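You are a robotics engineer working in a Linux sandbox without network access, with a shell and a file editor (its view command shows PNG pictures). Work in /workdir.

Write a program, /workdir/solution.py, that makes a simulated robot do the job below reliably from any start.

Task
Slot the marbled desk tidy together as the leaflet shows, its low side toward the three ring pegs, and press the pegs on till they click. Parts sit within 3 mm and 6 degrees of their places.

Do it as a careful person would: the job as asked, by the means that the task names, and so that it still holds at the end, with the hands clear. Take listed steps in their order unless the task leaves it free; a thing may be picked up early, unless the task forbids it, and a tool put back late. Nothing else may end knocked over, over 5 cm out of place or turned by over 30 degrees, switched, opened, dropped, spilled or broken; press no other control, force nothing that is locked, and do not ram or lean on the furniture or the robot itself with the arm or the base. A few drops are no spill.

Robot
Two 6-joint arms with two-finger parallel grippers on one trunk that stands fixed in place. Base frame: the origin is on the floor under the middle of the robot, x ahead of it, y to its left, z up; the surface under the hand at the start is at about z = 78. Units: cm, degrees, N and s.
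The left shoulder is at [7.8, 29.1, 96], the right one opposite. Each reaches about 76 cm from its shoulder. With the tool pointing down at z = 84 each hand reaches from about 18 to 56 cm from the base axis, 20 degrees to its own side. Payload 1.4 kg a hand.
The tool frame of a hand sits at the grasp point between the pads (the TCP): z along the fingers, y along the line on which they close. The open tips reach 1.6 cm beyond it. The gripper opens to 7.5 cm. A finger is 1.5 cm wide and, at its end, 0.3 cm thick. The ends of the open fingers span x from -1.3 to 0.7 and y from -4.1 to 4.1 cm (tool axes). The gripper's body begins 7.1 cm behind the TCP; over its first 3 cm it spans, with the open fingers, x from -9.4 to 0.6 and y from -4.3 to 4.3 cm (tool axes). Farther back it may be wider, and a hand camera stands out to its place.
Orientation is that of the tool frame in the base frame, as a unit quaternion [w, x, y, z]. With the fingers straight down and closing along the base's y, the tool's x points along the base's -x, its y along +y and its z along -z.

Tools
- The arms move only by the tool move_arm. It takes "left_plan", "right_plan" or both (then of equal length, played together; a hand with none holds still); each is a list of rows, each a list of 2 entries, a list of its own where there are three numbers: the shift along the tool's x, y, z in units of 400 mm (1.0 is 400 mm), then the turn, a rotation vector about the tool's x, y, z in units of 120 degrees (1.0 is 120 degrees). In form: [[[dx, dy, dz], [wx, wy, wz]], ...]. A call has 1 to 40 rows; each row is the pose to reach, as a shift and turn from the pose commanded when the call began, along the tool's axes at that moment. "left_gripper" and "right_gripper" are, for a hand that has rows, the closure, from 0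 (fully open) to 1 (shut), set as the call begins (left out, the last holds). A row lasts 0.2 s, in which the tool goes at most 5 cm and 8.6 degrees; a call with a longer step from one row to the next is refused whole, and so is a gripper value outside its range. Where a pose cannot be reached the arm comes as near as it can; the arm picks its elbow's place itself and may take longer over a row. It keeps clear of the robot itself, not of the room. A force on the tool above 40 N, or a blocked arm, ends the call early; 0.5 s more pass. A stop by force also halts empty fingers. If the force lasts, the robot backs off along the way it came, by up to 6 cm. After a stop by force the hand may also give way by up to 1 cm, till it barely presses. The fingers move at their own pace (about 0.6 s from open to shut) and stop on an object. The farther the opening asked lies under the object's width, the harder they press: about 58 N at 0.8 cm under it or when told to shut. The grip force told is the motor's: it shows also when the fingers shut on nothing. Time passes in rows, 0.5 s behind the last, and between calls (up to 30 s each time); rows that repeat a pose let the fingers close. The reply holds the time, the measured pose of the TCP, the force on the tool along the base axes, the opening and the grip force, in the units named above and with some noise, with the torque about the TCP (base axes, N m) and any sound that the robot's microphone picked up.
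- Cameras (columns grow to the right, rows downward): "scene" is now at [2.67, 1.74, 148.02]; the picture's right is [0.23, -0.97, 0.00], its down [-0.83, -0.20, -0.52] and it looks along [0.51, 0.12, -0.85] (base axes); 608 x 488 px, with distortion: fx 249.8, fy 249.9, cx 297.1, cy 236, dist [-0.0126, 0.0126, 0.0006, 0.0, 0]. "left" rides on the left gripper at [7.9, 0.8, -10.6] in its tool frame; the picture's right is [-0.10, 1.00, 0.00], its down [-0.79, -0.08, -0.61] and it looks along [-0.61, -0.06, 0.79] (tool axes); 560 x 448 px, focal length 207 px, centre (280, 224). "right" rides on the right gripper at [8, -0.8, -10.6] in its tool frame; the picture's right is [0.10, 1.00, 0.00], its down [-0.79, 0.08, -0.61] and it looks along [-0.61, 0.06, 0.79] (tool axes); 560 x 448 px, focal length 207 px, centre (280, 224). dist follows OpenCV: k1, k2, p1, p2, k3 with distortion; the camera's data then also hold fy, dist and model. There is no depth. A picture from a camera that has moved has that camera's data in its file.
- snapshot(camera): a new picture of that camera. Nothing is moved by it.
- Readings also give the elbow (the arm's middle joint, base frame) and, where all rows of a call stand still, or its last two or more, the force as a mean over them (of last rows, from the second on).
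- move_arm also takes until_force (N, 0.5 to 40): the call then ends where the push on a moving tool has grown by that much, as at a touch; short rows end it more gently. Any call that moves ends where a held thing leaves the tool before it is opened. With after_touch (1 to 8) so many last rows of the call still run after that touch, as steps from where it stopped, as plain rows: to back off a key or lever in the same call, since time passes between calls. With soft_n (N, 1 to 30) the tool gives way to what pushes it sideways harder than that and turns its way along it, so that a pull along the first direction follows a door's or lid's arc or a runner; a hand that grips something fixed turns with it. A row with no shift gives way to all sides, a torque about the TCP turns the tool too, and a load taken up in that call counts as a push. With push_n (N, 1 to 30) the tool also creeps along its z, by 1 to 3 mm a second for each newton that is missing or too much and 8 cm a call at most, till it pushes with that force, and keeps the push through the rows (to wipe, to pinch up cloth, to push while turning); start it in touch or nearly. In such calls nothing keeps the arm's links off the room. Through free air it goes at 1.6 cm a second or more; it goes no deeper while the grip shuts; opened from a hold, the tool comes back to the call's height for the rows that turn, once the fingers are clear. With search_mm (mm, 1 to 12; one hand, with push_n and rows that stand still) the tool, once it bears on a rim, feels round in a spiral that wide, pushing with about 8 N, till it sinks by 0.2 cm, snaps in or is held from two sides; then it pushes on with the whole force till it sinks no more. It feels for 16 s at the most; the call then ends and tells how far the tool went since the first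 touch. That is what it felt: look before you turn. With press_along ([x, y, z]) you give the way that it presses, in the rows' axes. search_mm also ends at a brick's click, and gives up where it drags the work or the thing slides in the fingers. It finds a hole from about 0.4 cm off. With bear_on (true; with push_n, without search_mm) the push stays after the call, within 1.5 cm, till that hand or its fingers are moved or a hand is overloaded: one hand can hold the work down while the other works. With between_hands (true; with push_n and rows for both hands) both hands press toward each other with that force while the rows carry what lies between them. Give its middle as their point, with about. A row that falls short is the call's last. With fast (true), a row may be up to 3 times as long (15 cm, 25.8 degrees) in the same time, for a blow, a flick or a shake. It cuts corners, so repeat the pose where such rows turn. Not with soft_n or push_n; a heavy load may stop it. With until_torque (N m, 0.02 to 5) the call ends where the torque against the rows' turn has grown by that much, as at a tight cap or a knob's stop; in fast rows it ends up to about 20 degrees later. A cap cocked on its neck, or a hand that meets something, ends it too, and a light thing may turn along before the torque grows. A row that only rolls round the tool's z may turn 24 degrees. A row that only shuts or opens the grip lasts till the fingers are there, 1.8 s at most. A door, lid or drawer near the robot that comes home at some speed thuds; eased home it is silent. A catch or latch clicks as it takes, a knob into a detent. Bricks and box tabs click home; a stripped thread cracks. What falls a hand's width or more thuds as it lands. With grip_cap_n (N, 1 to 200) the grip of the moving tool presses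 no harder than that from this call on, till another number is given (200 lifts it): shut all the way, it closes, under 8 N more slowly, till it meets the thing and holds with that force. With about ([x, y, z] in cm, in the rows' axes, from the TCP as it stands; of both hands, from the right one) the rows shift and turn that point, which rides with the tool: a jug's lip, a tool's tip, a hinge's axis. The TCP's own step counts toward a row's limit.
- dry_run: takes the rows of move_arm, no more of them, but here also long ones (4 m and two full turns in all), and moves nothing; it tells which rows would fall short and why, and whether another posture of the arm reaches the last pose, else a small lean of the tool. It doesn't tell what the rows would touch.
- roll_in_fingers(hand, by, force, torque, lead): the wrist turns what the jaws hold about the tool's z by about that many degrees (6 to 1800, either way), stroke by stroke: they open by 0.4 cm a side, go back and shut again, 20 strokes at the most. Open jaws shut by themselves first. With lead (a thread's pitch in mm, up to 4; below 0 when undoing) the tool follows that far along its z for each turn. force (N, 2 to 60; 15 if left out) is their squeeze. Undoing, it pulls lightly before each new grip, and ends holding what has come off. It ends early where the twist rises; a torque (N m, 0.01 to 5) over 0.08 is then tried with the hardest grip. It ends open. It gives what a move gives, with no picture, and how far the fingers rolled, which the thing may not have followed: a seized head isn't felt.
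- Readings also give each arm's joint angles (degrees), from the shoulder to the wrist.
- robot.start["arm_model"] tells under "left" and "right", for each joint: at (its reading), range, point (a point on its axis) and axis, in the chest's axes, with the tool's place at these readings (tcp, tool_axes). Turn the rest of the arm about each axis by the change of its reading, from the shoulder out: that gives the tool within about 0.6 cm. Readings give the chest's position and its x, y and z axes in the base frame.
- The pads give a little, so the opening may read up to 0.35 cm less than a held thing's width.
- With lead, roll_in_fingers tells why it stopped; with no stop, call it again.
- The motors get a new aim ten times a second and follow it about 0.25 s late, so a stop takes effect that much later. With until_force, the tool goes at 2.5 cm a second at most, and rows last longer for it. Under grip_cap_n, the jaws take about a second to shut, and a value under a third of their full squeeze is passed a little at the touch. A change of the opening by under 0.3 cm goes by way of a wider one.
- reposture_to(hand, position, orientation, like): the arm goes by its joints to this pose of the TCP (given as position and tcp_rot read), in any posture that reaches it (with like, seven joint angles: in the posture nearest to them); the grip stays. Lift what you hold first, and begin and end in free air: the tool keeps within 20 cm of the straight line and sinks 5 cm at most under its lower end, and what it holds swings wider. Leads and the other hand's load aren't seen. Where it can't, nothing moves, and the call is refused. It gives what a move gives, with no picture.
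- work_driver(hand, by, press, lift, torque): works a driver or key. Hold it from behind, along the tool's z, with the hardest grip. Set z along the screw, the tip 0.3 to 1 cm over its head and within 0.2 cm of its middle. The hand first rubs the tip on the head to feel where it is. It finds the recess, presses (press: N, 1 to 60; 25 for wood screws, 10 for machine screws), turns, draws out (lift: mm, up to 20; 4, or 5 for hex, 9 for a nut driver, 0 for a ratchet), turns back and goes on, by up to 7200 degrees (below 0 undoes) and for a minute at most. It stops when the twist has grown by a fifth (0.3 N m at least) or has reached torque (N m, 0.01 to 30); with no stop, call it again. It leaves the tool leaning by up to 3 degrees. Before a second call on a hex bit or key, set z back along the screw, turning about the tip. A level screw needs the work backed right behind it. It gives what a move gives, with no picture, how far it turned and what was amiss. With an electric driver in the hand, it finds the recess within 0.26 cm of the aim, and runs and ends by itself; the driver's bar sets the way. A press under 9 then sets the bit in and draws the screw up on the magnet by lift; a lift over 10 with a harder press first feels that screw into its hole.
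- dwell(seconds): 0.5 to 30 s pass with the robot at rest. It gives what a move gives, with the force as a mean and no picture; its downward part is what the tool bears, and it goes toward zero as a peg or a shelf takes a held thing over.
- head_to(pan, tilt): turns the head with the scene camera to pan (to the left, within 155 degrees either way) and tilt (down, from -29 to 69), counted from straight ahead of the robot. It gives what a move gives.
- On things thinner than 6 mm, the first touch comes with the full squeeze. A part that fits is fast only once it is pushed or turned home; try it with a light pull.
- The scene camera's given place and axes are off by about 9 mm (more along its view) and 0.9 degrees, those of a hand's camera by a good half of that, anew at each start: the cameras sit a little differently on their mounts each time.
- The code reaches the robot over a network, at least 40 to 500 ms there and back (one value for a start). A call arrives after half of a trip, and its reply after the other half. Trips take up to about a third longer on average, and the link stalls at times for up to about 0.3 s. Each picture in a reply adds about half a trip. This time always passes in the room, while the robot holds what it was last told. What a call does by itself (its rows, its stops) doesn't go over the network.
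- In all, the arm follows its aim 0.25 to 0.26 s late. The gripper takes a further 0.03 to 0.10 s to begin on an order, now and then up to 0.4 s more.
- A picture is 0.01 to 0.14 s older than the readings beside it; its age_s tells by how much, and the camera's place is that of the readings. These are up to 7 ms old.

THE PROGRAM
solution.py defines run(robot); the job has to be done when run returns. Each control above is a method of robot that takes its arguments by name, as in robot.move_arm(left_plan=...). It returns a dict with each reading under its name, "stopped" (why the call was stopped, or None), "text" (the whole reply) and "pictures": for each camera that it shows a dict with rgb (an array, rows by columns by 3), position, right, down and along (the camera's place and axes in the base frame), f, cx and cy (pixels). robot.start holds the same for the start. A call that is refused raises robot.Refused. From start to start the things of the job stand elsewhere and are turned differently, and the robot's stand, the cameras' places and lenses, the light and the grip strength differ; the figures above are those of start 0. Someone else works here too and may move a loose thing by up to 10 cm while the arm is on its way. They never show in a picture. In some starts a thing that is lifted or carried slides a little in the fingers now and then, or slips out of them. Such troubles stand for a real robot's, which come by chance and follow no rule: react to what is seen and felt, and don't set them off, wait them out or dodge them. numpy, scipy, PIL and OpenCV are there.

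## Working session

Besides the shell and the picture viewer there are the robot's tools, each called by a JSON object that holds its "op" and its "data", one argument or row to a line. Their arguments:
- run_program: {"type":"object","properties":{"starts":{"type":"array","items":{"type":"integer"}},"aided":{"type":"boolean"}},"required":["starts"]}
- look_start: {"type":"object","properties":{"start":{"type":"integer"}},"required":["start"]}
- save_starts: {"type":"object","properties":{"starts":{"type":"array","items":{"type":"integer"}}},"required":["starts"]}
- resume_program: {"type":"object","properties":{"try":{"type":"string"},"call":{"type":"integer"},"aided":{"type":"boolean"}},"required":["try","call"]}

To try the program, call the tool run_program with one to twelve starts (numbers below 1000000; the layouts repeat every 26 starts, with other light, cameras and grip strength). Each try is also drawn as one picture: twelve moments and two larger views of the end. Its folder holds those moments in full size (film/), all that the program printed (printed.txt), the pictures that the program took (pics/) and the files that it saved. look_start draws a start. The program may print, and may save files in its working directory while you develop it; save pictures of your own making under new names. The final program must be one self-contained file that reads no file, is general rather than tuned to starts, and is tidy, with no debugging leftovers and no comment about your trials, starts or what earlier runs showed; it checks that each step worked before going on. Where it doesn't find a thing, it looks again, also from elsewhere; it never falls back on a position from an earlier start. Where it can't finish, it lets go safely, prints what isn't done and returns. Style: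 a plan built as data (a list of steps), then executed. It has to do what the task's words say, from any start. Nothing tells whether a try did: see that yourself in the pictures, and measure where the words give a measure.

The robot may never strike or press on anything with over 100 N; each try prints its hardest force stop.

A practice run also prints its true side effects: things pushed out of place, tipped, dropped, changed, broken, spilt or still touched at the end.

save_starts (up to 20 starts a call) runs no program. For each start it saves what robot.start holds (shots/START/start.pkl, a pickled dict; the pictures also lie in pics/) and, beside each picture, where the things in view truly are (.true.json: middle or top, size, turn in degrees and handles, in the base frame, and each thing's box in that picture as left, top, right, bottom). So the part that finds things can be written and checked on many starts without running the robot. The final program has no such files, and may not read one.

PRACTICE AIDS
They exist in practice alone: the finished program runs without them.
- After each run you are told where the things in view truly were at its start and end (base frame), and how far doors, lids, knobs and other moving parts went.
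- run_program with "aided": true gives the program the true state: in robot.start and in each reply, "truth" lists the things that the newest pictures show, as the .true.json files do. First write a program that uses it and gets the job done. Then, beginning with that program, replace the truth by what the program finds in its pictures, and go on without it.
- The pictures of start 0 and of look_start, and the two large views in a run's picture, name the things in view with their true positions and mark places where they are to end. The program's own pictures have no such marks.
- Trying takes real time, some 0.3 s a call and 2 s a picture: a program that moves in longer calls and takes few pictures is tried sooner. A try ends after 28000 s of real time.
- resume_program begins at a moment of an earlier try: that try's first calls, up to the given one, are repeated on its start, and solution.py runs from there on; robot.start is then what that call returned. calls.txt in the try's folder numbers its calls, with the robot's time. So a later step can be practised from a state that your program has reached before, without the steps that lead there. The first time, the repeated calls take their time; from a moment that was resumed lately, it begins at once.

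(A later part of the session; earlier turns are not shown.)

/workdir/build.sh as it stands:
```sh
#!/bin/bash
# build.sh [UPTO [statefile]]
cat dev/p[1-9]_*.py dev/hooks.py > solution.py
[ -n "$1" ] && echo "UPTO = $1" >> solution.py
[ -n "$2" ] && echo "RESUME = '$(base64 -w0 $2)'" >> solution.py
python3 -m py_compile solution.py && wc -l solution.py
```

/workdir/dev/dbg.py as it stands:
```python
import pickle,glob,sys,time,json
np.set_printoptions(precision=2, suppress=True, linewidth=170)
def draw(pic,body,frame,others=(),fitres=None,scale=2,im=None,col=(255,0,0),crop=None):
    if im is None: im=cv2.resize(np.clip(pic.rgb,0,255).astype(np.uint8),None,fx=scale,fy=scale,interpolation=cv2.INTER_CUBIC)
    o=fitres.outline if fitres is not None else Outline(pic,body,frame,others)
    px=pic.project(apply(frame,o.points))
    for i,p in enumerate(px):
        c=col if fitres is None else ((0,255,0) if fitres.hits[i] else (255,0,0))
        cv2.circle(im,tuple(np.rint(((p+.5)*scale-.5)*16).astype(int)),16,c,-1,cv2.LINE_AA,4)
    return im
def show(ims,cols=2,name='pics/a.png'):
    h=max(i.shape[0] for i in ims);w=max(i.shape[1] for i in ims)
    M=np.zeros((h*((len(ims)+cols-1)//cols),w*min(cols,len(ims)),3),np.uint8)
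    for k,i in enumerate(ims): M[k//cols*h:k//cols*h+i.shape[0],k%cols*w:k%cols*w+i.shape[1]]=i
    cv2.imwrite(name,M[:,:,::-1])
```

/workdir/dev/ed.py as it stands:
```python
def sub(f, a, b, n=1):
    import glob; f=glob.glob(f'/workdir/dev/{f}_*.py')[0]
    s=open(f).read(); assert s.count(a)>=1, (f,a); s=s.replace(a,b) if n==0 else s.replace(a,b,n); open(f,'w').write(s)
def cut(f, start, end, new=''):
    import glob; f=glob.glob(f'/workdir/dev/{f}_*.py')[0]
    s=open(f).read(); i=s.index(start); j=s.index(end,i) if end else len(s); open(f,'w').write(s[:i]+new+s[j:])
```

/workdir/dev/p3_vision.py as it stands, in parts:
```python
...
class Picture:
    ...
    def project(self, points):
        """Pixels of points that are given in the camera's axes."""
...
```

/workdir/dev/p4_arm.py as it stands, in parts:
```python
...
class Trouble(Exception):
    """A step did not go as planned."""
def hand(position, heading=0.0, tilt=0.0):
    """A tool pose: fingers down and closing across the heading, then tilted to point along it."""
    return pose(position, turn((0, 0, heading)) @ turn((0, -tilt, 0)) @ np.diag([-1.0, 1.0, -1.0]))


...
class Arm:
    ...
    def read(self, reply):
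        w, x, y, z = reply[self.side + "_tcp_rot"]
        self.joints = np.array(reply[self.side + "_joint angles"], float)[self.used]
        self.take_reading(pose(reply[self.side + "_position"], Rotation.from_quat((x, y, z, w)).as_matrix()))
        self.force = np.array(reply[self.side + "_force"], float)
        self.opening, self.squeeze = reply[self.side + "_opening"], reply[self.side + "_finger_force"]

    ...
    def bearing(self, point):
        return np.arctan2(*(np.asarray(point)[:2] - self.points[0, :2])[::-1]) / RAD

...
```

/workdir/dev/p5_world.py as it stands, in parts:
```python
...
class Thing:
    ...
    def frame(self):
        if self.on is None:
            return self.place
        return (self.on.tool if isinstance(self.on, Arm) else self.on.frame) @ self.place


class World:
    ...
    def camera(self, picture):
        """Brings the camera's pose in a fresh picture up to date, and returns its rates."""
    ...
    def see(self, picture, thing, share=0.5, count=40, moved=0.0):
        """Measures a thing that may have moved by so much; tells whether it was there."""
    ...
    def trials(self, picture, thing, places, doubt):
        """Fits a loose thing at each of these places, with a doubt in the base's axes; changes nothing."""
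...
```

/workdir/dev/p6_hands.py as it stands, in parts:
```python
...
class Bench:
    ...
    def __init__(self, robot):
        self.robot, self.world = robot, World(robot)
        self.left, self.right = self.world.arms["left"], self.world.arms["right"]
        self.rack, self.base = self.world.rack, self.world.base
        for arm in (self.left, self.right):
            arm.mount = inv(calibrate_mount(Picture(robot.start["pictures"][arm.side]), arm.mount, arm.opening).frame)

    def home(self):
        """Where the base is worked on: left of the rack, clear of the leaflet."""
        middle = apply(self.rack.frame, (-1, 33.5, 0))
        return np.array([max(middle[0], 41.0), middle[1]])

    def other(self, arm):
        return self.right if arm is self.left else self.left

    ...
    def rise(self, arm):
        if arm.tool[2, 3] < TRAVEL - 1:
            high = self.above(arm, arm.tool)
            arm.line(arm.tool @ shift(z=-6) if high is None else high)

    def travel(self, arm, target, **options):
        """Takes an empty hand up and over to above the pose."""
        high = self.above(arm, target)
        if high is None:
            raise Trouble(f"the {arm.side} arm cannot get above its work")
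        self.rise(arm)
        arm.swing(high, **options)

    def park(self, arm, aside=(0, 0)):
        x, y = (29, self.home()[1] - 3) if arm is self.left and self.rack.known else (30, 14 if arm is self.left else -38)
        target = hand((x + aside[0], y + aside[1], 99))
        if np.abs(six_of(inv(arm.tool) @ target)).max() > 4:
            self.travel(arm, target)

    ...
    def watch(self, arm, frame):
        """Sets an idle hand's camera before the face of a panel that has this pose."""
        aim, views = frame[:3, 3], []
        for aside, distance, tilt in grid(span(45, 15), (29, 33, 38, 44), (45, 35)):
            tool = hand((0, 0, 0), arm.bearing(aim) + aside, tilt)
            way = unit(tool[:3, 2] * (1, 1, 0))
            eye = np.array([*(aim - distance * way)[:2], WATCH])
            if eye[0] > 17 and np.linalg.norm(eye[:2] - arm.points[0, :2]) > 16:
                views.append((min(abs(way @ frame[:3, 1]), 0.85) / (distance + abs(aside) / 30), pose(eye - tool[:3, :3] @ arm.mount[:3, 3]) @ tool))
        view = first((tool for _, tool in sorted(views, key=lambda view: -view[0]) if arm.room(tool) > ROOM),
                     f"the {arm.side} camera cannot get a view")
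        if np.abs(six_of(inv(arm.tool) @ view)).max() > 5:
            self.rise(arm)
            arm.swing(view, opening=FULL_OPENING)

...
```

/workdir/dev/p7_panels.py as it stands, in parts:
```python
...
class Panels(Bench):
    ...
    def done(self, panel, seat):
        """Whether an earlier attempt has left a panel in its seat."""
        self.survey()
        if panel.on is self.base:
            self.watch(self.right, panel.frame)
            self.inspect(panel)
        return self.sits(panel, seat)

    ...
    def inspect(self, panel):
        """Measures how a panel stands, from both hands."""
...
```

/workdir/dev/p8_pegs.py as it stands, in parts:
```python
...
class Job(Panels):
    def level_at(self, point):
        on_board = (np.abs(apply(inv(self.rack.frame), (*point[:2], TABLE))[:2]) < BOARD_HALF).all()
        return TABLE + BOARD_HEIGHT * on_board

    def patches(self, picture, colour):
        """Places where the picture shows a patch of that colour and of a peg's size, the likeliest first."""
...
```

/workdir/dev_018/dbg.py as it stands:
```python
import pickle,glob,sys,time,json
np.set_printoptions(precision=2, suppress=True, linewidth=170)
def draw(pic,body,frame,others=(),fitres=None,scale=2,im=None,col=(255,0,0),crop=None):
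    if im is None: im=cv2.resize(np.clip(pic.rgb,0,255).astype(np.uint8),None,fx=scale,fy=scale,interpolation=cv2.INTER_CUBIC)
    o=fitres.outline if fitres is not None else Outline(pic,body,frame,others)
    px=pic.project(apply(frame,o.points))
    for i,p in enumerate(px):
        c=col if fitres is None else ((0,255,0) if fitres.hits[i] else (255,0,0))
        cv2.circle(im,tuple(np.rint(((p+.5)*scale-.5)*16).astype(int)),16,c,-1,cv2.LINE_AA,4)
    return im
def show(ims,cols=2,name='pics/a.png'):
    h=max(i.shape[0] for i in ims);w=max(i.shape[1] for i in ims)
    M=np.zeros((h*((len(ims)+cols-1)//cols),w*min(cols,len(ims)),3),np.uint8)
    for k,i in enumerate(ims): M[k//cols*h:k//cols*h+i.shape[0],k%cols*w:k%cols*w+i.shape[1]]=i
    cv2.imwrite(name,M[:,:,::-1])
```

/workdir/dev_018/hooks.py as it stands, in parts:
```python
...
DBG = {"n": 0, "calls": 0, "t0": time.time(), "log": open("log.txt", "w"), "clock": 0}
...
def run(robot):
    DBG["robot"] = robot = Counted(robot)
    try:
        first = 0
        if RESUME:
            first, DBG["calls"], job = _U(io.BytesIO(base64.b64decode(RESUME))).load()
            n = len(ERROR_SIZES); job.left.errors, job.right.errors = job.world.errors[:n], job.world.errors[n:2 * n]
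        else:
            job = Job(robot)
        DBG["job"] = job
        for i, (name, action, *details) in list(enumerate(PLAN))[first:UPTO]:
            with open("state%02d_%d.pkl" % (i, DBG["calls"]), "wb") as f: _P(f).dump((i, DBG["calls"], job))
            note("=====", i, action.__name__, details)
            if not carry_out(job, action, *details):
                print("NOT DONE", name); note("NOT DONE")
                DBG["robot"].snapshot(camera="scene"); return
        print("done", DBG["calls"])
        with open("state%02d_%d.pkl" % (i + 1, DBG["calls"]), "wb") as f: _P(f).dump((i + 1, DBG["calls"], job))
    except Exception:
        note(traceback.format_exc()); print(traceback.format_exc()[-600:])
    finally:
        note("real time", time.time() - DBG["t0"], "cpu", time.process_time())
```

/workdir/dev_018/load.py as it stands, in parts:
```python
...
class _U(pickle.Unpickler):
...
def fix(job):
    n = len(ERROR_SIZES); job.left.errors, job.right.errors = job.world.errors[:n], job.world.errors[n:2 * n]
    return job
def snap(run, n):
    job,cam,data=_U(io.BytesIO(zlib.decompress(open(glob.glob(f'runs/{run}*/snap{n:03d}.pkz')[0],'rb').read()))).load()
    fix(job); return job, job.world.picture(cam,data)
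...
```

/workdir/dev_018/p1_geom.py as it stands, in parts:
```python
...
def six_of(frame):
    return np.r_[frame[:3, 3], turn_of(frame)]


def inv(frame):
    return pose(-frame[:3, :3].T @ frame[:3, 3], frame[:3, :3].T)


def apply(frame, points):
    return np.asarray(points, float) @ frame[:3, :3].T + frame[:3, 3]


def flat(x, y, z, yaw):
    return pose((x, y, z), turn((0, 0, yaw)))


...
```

```bash
cd /workdir && cut -c1-420 runs/022_start14/log.txt | head; python3 - <<'E'
exec(open('dev/load.py').read())
i,n,job=_U(open('runs/020_start14/state08_357.pkl','rb')).load(); fix(job)
print(job.left.joints, six_of(job.left.tool), job.right.joints, six_of(job.right.tool))
E
```

```text
357    0 ===== 8 fit_peg [0, -25]
358  533    REPLY None ['left hand out of reach, approached as far as the arm can: row 8 (row 8: the arm would meet the other arm; short by 0.8 cm and 2.0 degrees)']
358  533 TROUBLE the left arm fell short
359  534    REPLY None ['left hand out of reach, approached as far as the arm can: row 1 (row 1: the arm would meet the other arm; short by 0.9 cm and 2.0 degrees)']
359  534 TROUBLE the left arm fell short
360  535    REPLY None ['left hand out of reach, approached as far as the arm can: row 1 (row 1: the arm would meet the other arm; short by 0.9 cm and 2.0 degrees)']
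360  535 TROUBLE the left arm fell short
361  536    REPLY None ['left hand out of reach, approached as far as the arm can: row 1 (row 1: the arm would meet the other arm; short by 0.9 cm and 2.0 degrees)']
361  536 TROUBLE the left arm fell short
361  536 NOT DONE
[ -0.86  15.59 100.88  44.96  73.3  -41.54] [ 45.67  29.16  91.91  54.73 146.79 -11.21] [56.89 24.24 81.15 24.38 91.74  2.81] [ 37.99  13.96  98.89 -61.01 123.18  24.86]
```

```bash
cd /workdir && python3 - <<'E'
exec(open('dev/ed.py').read())
sub('p6','''        self.rack, self.base = self.world.rack, self.world.base
''','''        self.rack, self.base, self.watcher = self.world.rack, self.world.base, None
''')
sub('p6','''            raise Trouble(f"the {arm.side} arm cannot get above its work")
        self.rise(arm)''','''            raise Trouble(f"the {arm.side} arm cannot get above its work")
        watcher, self.watcher = self.watcher, None
        if watcher is self.other(arm):
            self.park(watcher)
        self.rise(arm)''')
sub('p6','''        if np.abs(six_of(inv(arm.tool) @ view)).max() > 5:''','''        self.watcher = arm
        if np.abs(six_of(inv(arm.tool) @ view)).max() > 5:''')
sub('p7','''            self.watch(self.right, panel.frame)
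            self.inspect(panel)''','''            if self.watcher is not self.right:
                self.travel(self.left, hand((*panel.frame[:2, 3], 98), self.left.bearing(self.home()), 25))
                self.watch(self.right, panel.frame)
            self.inspect(panel)''')
i=open('dev/hooks.py').read().replace('''        DBG["job"] = job
''','''        DBG["job"] = job
        if not hasattr(job, "watcher"): job.watcher = job.right
''');open('dev/hooks.py','w').write(i)
E
./build.sh 99 runs/020_start14/state08_357.pkl
```

```text
1815 solution.py
```

{"op": "resume_program", "data": {
  "try": "020_start14",
  "call": 357
}}

```text
start 14: the program ran to its end; ended at 1190 s after 335 calls; force stops 0; side effects: tongs was pushed out of place; picture: runs/023_start14/film.png
truly, at the start (base frame, cm): tidy base middle [42.4, 21.8, 79.1], turned 167.0 degrees; long panel middle [44.3, -9.1, 81.7], turned 2.0 degrees; long panel middle [44.6, -17.8, 82.5], turned 2.0 degrees; long panel middle [44.0, -0.3, 83.2], turned 2.0 degrees; cross panel middle [43.8, 4.1, 83.1], turned 2.0 degrees; cross panel middle [44.1, -4.7, 83.1], turned 2.0 degrees; cross panel middle [44.4, -13.4, 83.1], turned -178.0 degrees; cross panel middle [44.7, -22.2, 83.1], turned 2.0 degrees; ring peg middle [31.7, -7.0, 79.1], turned 50.0 degrees; ring peg middle [55.4, -13.7, 78.9], turned -84.0 degrees; ring peg middle [30.5, -20.0, 79.1], turned -75.0 degrees; panel board middle [44.3, -11.6, 79.4], turned -88.0 degrees; dial middle [57.5, -66.0, 82.8], turned to 0.0 degrees (shut 0.0, open 355.0); kitchen timer middle [57.5, -66.0, 79.7], turned -90.0 degrees; heart charm middle [65.1, 1.1, 78.5], turned -90.0 degrees
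truly, at the end (base frame, cm): tidy base middle [42.3, 21.3, 79.1], turned -130.0 degrees; long panel middle [40.1, 23.3, 81.7], turned 50.0 degrees; long panel middle [43.3, 20.6, 82.5], turned 50.0 degrees; long panel middle [46.5, 17.9, 83.2], turned 50.0 degrees; cross panel middle [44.7, 22.3, 83.8], turned -40.0 degrees; cross panel middle [39.0, 15.6, 83.8], turned -40.0 degrees; cross panel middle [41.8, 18.9, 83.8], turned -41.0 degrees; cross panel middle [47.5, 25.6, 83.8], turned -41.0 degrees; ring peg middle [31.7, -7.0, 79.1], turned 50.0 degrees; ring peg middle [55.4, -13.7, 78.9], turned -84.0 degrees; ring peg middle [40.5, 28.6, 80.7], turned -57.0 degrees; bottle top middle [60.2, 34.9, 79.1], turned -67.0 degrees; bottle top middle [63.8, 34.9, 79.1], turned -21.0 degrees; steel cap dish middle [63.8, 36.8, 78.9], turned -90.0 degrees; bottle top middle [67.4, 34.9, 79.1], turned 25.0 degrees; bottle top middle [60.2, 38.7, 79.1], turned -90.0 degrees
truly, parts that move: dial turns from 0 (shut) to 355 (open) degrees: 0 at the start, 0 to 0 on the way, 0 at the end; heat press dial turns from 0 (shut) to 220 (open) degrees: 0 at the start, 0 to 0 on the way, 0 at the end
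  the purple peg is not to be seen
  the purple peg is not to be seen
  the purple peg is not to be seen
  the purple peg is out of reach
NOT DONE press on the purple peg
```

```bash
cd /workdir && grep -vE " see (left|right|scene) (base|rack)" runs/023_start14/log.txt | sed 's/np.float64//g; s/array//g' | cut -c1-170 | head -90
```

```text
357    0 ===== 8 fit_peg [0, -25]
360  541 patches orange [((-0.79), ([ 31.88, -19.45])), ((-0.56), ([33.04, -6.5 ])), ((3.52), ([ 66.76, -20.78]))]
363  545 patches orange [((-0.93), ([ 31.83, -19.47])), ((-0.78), ([33.04, -6.48]))]
363  545 examine [1.   0.69 0.6  0.36 0.38 0.4  0.53 0.68 0.46 0.29 0.33 0.4  0.56]
367  553 patches orange [((-0.96), ([ 31.86, -19.47]))]
367  553 examine [2.   1.09 1.23 1.21 1.   0.84 0.9  1.13 1.02 0.97 0.91 0.78 0.92]
367  553 choose right orange peg [('1.00', 30)] [ 31.86 -19.47  78.  ] 0.0
371  564 see left orange peg 0.96 26 [-0.05 -0.2   0.08 -0.    0.02  1.57]
373  566 see left orange peg 1.00 36 [-0.03 -0.07  0.03  0.02  0.04  0.18]
375  567 see left orange peg 1.00 38 [ 0.02 -0.04 -0.03  0.   -0.02 -0.73]
377  569 see left orange peg 0.75 27 [ 0.03 -0.   -0.01 -0.04  0.05  0.28]
380  572 gripped 1.64 57.0 [-1.   3.4  1.1]
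384  582 see left orange peg 0.00 0 [ 0.    0.    0.01 -0.    0.    0.  ]
384  582 see left orange peg 1.00 18 [ 0.28 -0.    0.07  0.    3.02  0.  ]
386  584 see left orange peg 1.00 18 [ 0.04 -0.01 -0.01  0.01 -0.45  0.  ]
388  585 see left orange peg 0.94 17 [ 0.01 -0.01  0.01  0.01 -0.47 -0.  ]
391  589 hover [ 0.07 -0.03  0.93  0.11  0.06  0.2 ]
393  591 see left orange peg 1.00 18 [ 0.02 -0.   -0.    0.01 -0.38 -0.  ]
393  591 touch [ 0.08 -0.12  0.35 -0.35 -0.49  0.19] [-4.4  0.3 14.5]
395  593 see left orange peg 1.00 18 [ 0.01 -0.01 -0.    0.01 -0.17 -0.  ]
399  597 hover [-0.11 -0.03  0.91  0.16 -0.09  0.04]
401  599 see left orange peg 1.00 18 [ 0.01 -0.   -0.    0.01 -0.12 -0.  ]
401  599 touch [-0.05 -0.15  0.34 -0.57 -0.12 -0.12] [-2.8  1.6 13.5]
403  601 see left orange peg 1.00 18 [ 0.01 -0.   -0.    0.   -0.25  0.  ]
405  604 hover [ 0.3  -0.02  0.91  0.03  0.22 -0.21]
407  606 see left orange peg 1.00 18 [ 0.02 -0.   -0.    0.   -0.18 -0.  ]
407  606 touch [ 0.38 -0.08  0.24 -0.22 -0.35 -0.1 ] [-4.5  1.  11.4]
408  609    REPLY None ['heard: snap']
408  609 pressed 10 [ 0.54 -0.01 -0.26 -0.17 -0.79  0.  ] [-6.8  1.7 16. ]
411  612 see left orange peg 0.97 32 [ 0.05 -0.03 -0.01  0.1  -0.02 -0.01]
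411  612 ===== 9 fit_peg [1, -25]
414  618 patches purple [((-0.28), ([ 56.74, -13.22])), ((4.87), ([ 69.53, -17.84])), ((5.13), ([ 70.14, -27.76]))]
417  624 patches purple [((-0.96), ([ 56.57, -13.21]))]
417  624 examine [0.76 0.81 0.67 0.4  0.33 0.36 0.7  0.84 0.55 0.33 0.38 0.4  0.74]
421  631 patches purple [((-0.93), ([ 56.55, -13.26])), ((4.54), ([ 69.  , -18.33]))]
421  631 examine [1.19 1.43 1.15 0.82 0.67 0.64 1.05 1.51 1.02 0.75 0.75 0.82 1.16]
421  631 choose right purple peg [('0.67', 14)] [ 57.65 -13.26  78.9 ] 180.0
425  640 patches purple [((4.77), ([ 68.83, -18.07]))]
425  640 examine [0.17 0.16 0.12 0.12 0.12 0.14 0.16 0.2  0.12 0.16 0.17 0.09 0.19]
429  648 patches purple [((-0.78), ([ 56.66, -13.54])), ((4.69), ([ 68.95, -18.75]))]
429  648 examine [0.47 0.28 0.29 0.36 0.31 0.39 0.31 0.33 0.33 0.36 0.29 0.22 0.3 ]
429  648 choose right purple peg [('0.31', 8)] [ 68.95 -18.75  78.  ] 0.0
433  657 patches purple [((4.59), ([ 69.  , -18.51])), ((6.51), ([ 71.72, -14.19]))]
433  657 examine [0.16 0.2  0.12 0.18 0.19 0.21 0.17 0.21 0.14 0.16 0.13 0.16 0.15]
437  665 patches purple [((-0.77), ([ 56.65, -13.52])), ((4.74), ([ 68.95, -18.76]))]
437  665 examine [0.45 0.39 0.36 0.31 0.29 0.46 0.34 0.37 0.37 0.36 0.29 0.33 0.28]
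437  665 choose right purple peg [('0.29', 7)] [ 68.95 -18.76  78.  ] 0.0
440  671 patches purple [((-0.52), ([ 56.55, -13.17])), ((6.13), ([68.68, 35.72]))]
443  676 patches purple [((-0.98), ([ 56.54, -13.19])), ((4.97), ([ 68.69, -17.89]))]
443  676 examine [0.75 0.88 0.65 0.44 0.33 0.4  0.58 0.83 0.7  0.38 0.38 0.4  0.38]
447  683 patches purple [((-0.94), ([ 56.55, -13.24])), ((4.52), ([ 68.95, -18.32]))]
447  683 examine [1.14 1.5  1.21 0.8  0.69 0.68 0.99 1.52 1.22 0.73 0.75 0.82 0.8 ]
447  683 choose right purple peg [('0.68', 15)] [ 57.65 -13.24  78.9 ] 180.0
452  696 patches purple [((6.69), ([69.03, 35.3 ]))]
452  696 examine [0.54 0.57 0.5  0.55 0.46 0.56 0.7  0.7  0.38 0.57 0.54 0.6  0.8 ]
455  702 patches purple [((6.78), ([69.07, 35.39]))]
455  702 examine [1.01 1.02 1.17 1.05 0.99 1.16 1.3  1.32 0.98 1.12 1.21 1.27 1.43]
455  702 choose left purple peg [('0.62', 10)] [68.12 35.94 78.9 ] -30.00000000000003
457  708 patches purple []
459  711 patches purple [((-0.92), ([ 56.54, -12.92]))]
462  717 patches purple [((-0.96), ([ 56.52, -13.2 ]))]
462  717 examine [0.62 0.96 0.65 0.46 0.38 0.44 0.85 0.91 0.65 0.38 0.42 0.4  0.85]
466  724 patches purple [((-0.96), ([ 56.54, -13.33])), ((4.53), ([ 68.96, -18.42]))]
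466  724 examine [1.02 1.63 1.11 0.88 0.7  0.72 1.28 1.46 1.11 0.67 0.74 0.82 1.22]
466  724 choose right purple peg [('0.67', 14)] [ 55.44 -13.33  78.9 ] 0.0
470  733 patches purple [((-0.4), ([ 56.68, -13.14])), ((4.65), ([ 69.38, -17.79])), ((4.94), ([ 70.11, -27.45]))]
474  741 patches purple [((-0.96), ([ 56.51, -13.2 ]))]
474  741 examine [0.75 0.92 0.67 0.4  0.38 0.4  0.54 0.8  0.67 0.33 0.38 0.36 0.5 ]
478  748 patches purple [((-0.93), ([ 56.53, -13.23])), ((4.6), ([ 68.96, -18.33]))]
478  748 examine [1.25 1.52 1.23 0.85 0.78 0.76 0.93 1.37 1.14 0.67 0.78 0.73 0.92]
478  748 choose right purple peg [('0.60', 12)] [ 55.43 -13.23  78.9 ] 0.0
482  757 patches purple [((4.8), ([ 68.85, -18.03]))]
482  757 examine [0.19 0.16 0.16 0.17 0.12 0.17 0.16 0.2  0.14 0.12 0.12 0.18 0.16]
486  765 patches purple [((-0.78), ([ 56.65, -13.45])), ((4.77), ([ 68.94, -18.69]))]
486  765 examine [0.46 0.31 0.39 0.37 0.32 0.42 0.32 0.37 0.41 0.32 0.29 0.35 0.24]
486  765 choose right purple peg [('0.27', 7)] [ 68.94 -18.69  78.  ] 0.0
490  773 patches purple [((4.49), ([ 68.93, -18.45])), ((6.46), ([ 71.68, -14.2 ]))]
490  773 examine [0.11 0.14 0.22 0.1  0.14 0.18 0.12 0.19 0.18 0.18 0.15 0.16 0.15]
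494  782 patches purple [((-0.78), ([ 56.63, -13.51])), ((4.73), ([ 68.89, -18.74]))]
494  782 examine [0.43 0.29 0.49 0.2  0.31 0.38 0.29 0.35 0.45 0.38 0.3  0.29 0.23]
494  782 choose right purple peg [('0.27', 8)] [ 67.94 -19.29  78.9 ] 29.999999999999996
494  782 TROUBLE the purple peg is not to be seen
498  790 patches purple [((-0.31), ([ 56.56, -13.09])), ((4.64), ([ 69.33, -17.78])), ((5.31), ([ 70.02, -27.91]))]
501  796 patches purple [((-0.96), ([ 56.5 , -13.21]))]
501  796 examine [0.84 0.88 0.79 0.36 0.38 0.4  0.62 0.88 0.76 0.33 0.38 0.35 0.46]
505  803 patches purple [((-0.94), ([ 56.49, -13.22])), ((4.52), ([ 68.92, -18.28]))]
505  803 examine [1.21 1.46 1.35 0.77 0.71 0.64 1.07 1.4  1.4  0.67 0.71 0.72 0.92]
505  803 choose right purple peg [('0.57', 12)] [ 55.39 -13.22  78.9 ] 0.0
509  811 patches purple [((4.72), ([ 68.83, -18.03]))]
509  811 examine [0.19 0.16 0.16 0.12 0.17 0.17 0.23 0.19 0.19 0.16 0.17 0.19 0.16]
```

```bash
cd /workdir
cat > dev/t19.py <<'E'
exec(open('dev/load.py').read())
def note(*a): pass
from PIL import Image
ims=[]
for n in (417,421,443,447):
    job,pic=snap('023_start14',n); w=job.world; w.see(pic,job.rack); del pic.im
    peg=w.pegs[1]; pt=job.patches(pic,'purple')[0]
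    places=[flat(*pt[:2],job.level_at(pt),0)@x for x in PEG_POSES]
    f=w.trials(pic,peg,places,PATCH); c=pic.project(apply(inv(pic.camera),pt)).astype(int)
    for k in (None,1,7):
        im=cv2.resize(np.clip(pic.rgb,0,255).astype(np.uint8)[c[1]-28:c[1]+28,c[0]-28:c[0]+28],None,fx=6,fy=6,interpolation=cv2.INTER_CUBIC)
        if k:
            px=pic.project(apply(f[k].frame,f[k].outline.points))-(c-28)
            for p,h in zip(px,f[k].hits): cv2.circle(im,tuple(np.rint((p+.5)*6).astype(int)),2,(0,255,0) if h else (255,0,0),-1)
        ims.append(im)
    print(n,pt,apply(inv(job.rack.frame),pt),np.linalg.norm(pic.camera[:3,3]-pt))
show(ims,cols=6)
E
python3 dev/t19.py
```

```text
417 [ 56.57 -13.21  79.1 ] [10.79 -2.3   0.28] 19.955338707415148
421 [ 56.55 -13.26  79.1 ] [10.78 -2.37  0.27] 19.999641624453815
443 [ 56.54 -13.19  79.1 ] [10.8  -2.29  0.28] 20.09209820130459
447 [ 56.55 -13.24  79.1 ] [10.8  -2.34  0.28] 20.110347765296254
```

View /workdir/pics/a.png

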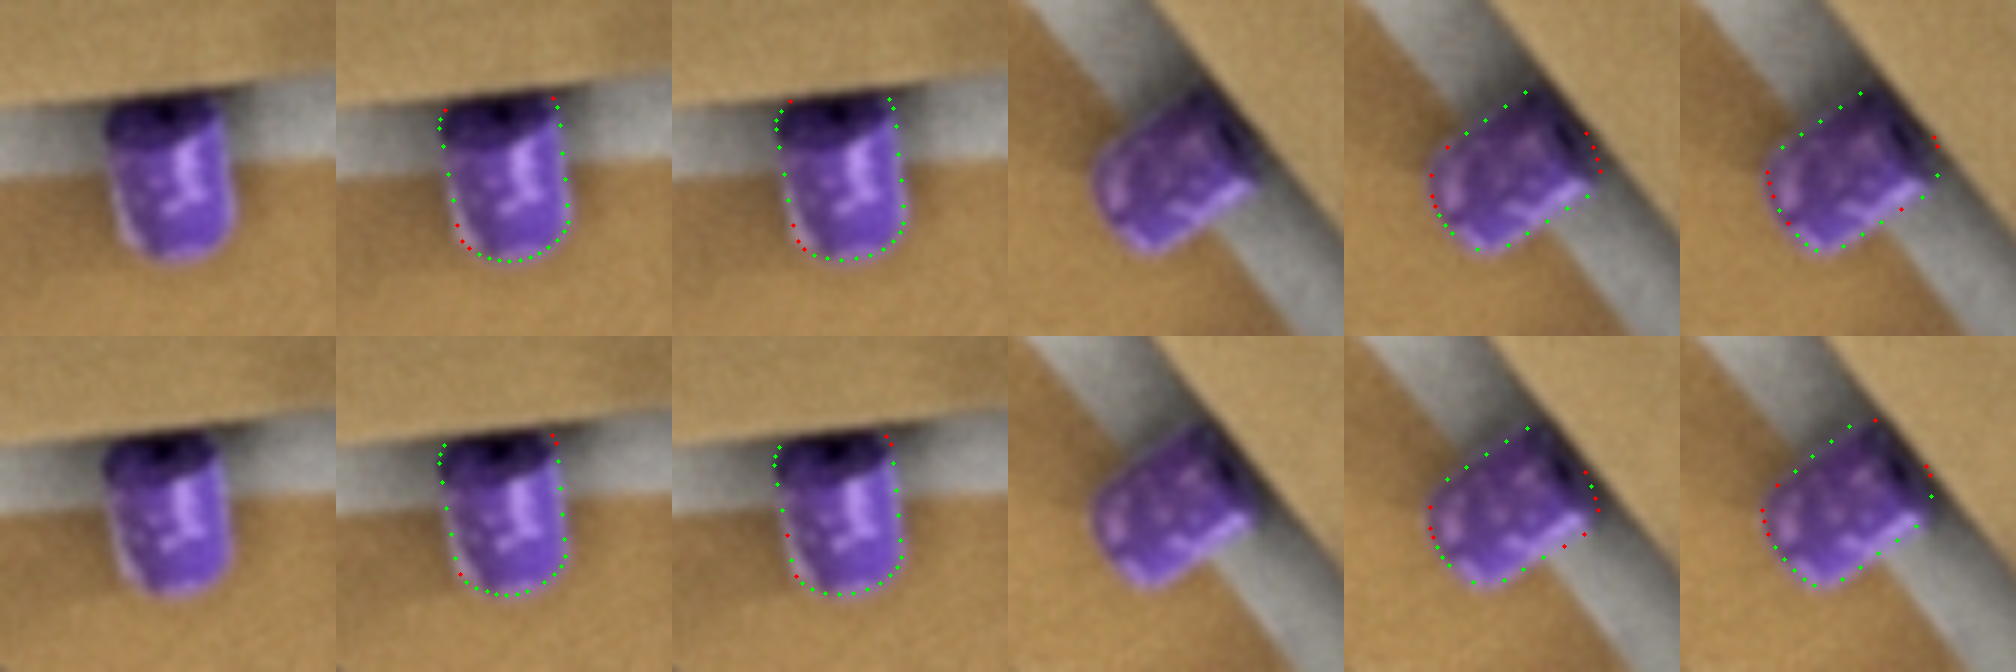

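```bash
cd /workdir; wc -l dev/p*.py dev/hooks.py; cat build.sh
```

```text
  105 dev/p1_geom.py
  177 dev/p2_shapes.py
  311 dev/p3_vision.py
  169 dev/p4_arm.py
  208 dev/p5_world.py
  150 dev/p6_hands.py
  330 dev/p7_panels.py
  253 dev/p8_pegs.py
   51 dev/p9_plan.py
   59 dev/hooks.py
 1813 total
#!/bin/bash
# build.sh [UPTO [statefile]]
cat dev/p[1-9]_*.py dev/hooks.py > solution.py
[ -n "$1" ] && echo "UPTO = $1" >> solution.py
[ -n "$2" ] && echo "RESUME = '$(base64 -w0 $2)'" >> solution.py
python3 -m py_compile solution.py && wc -l solution.py
```

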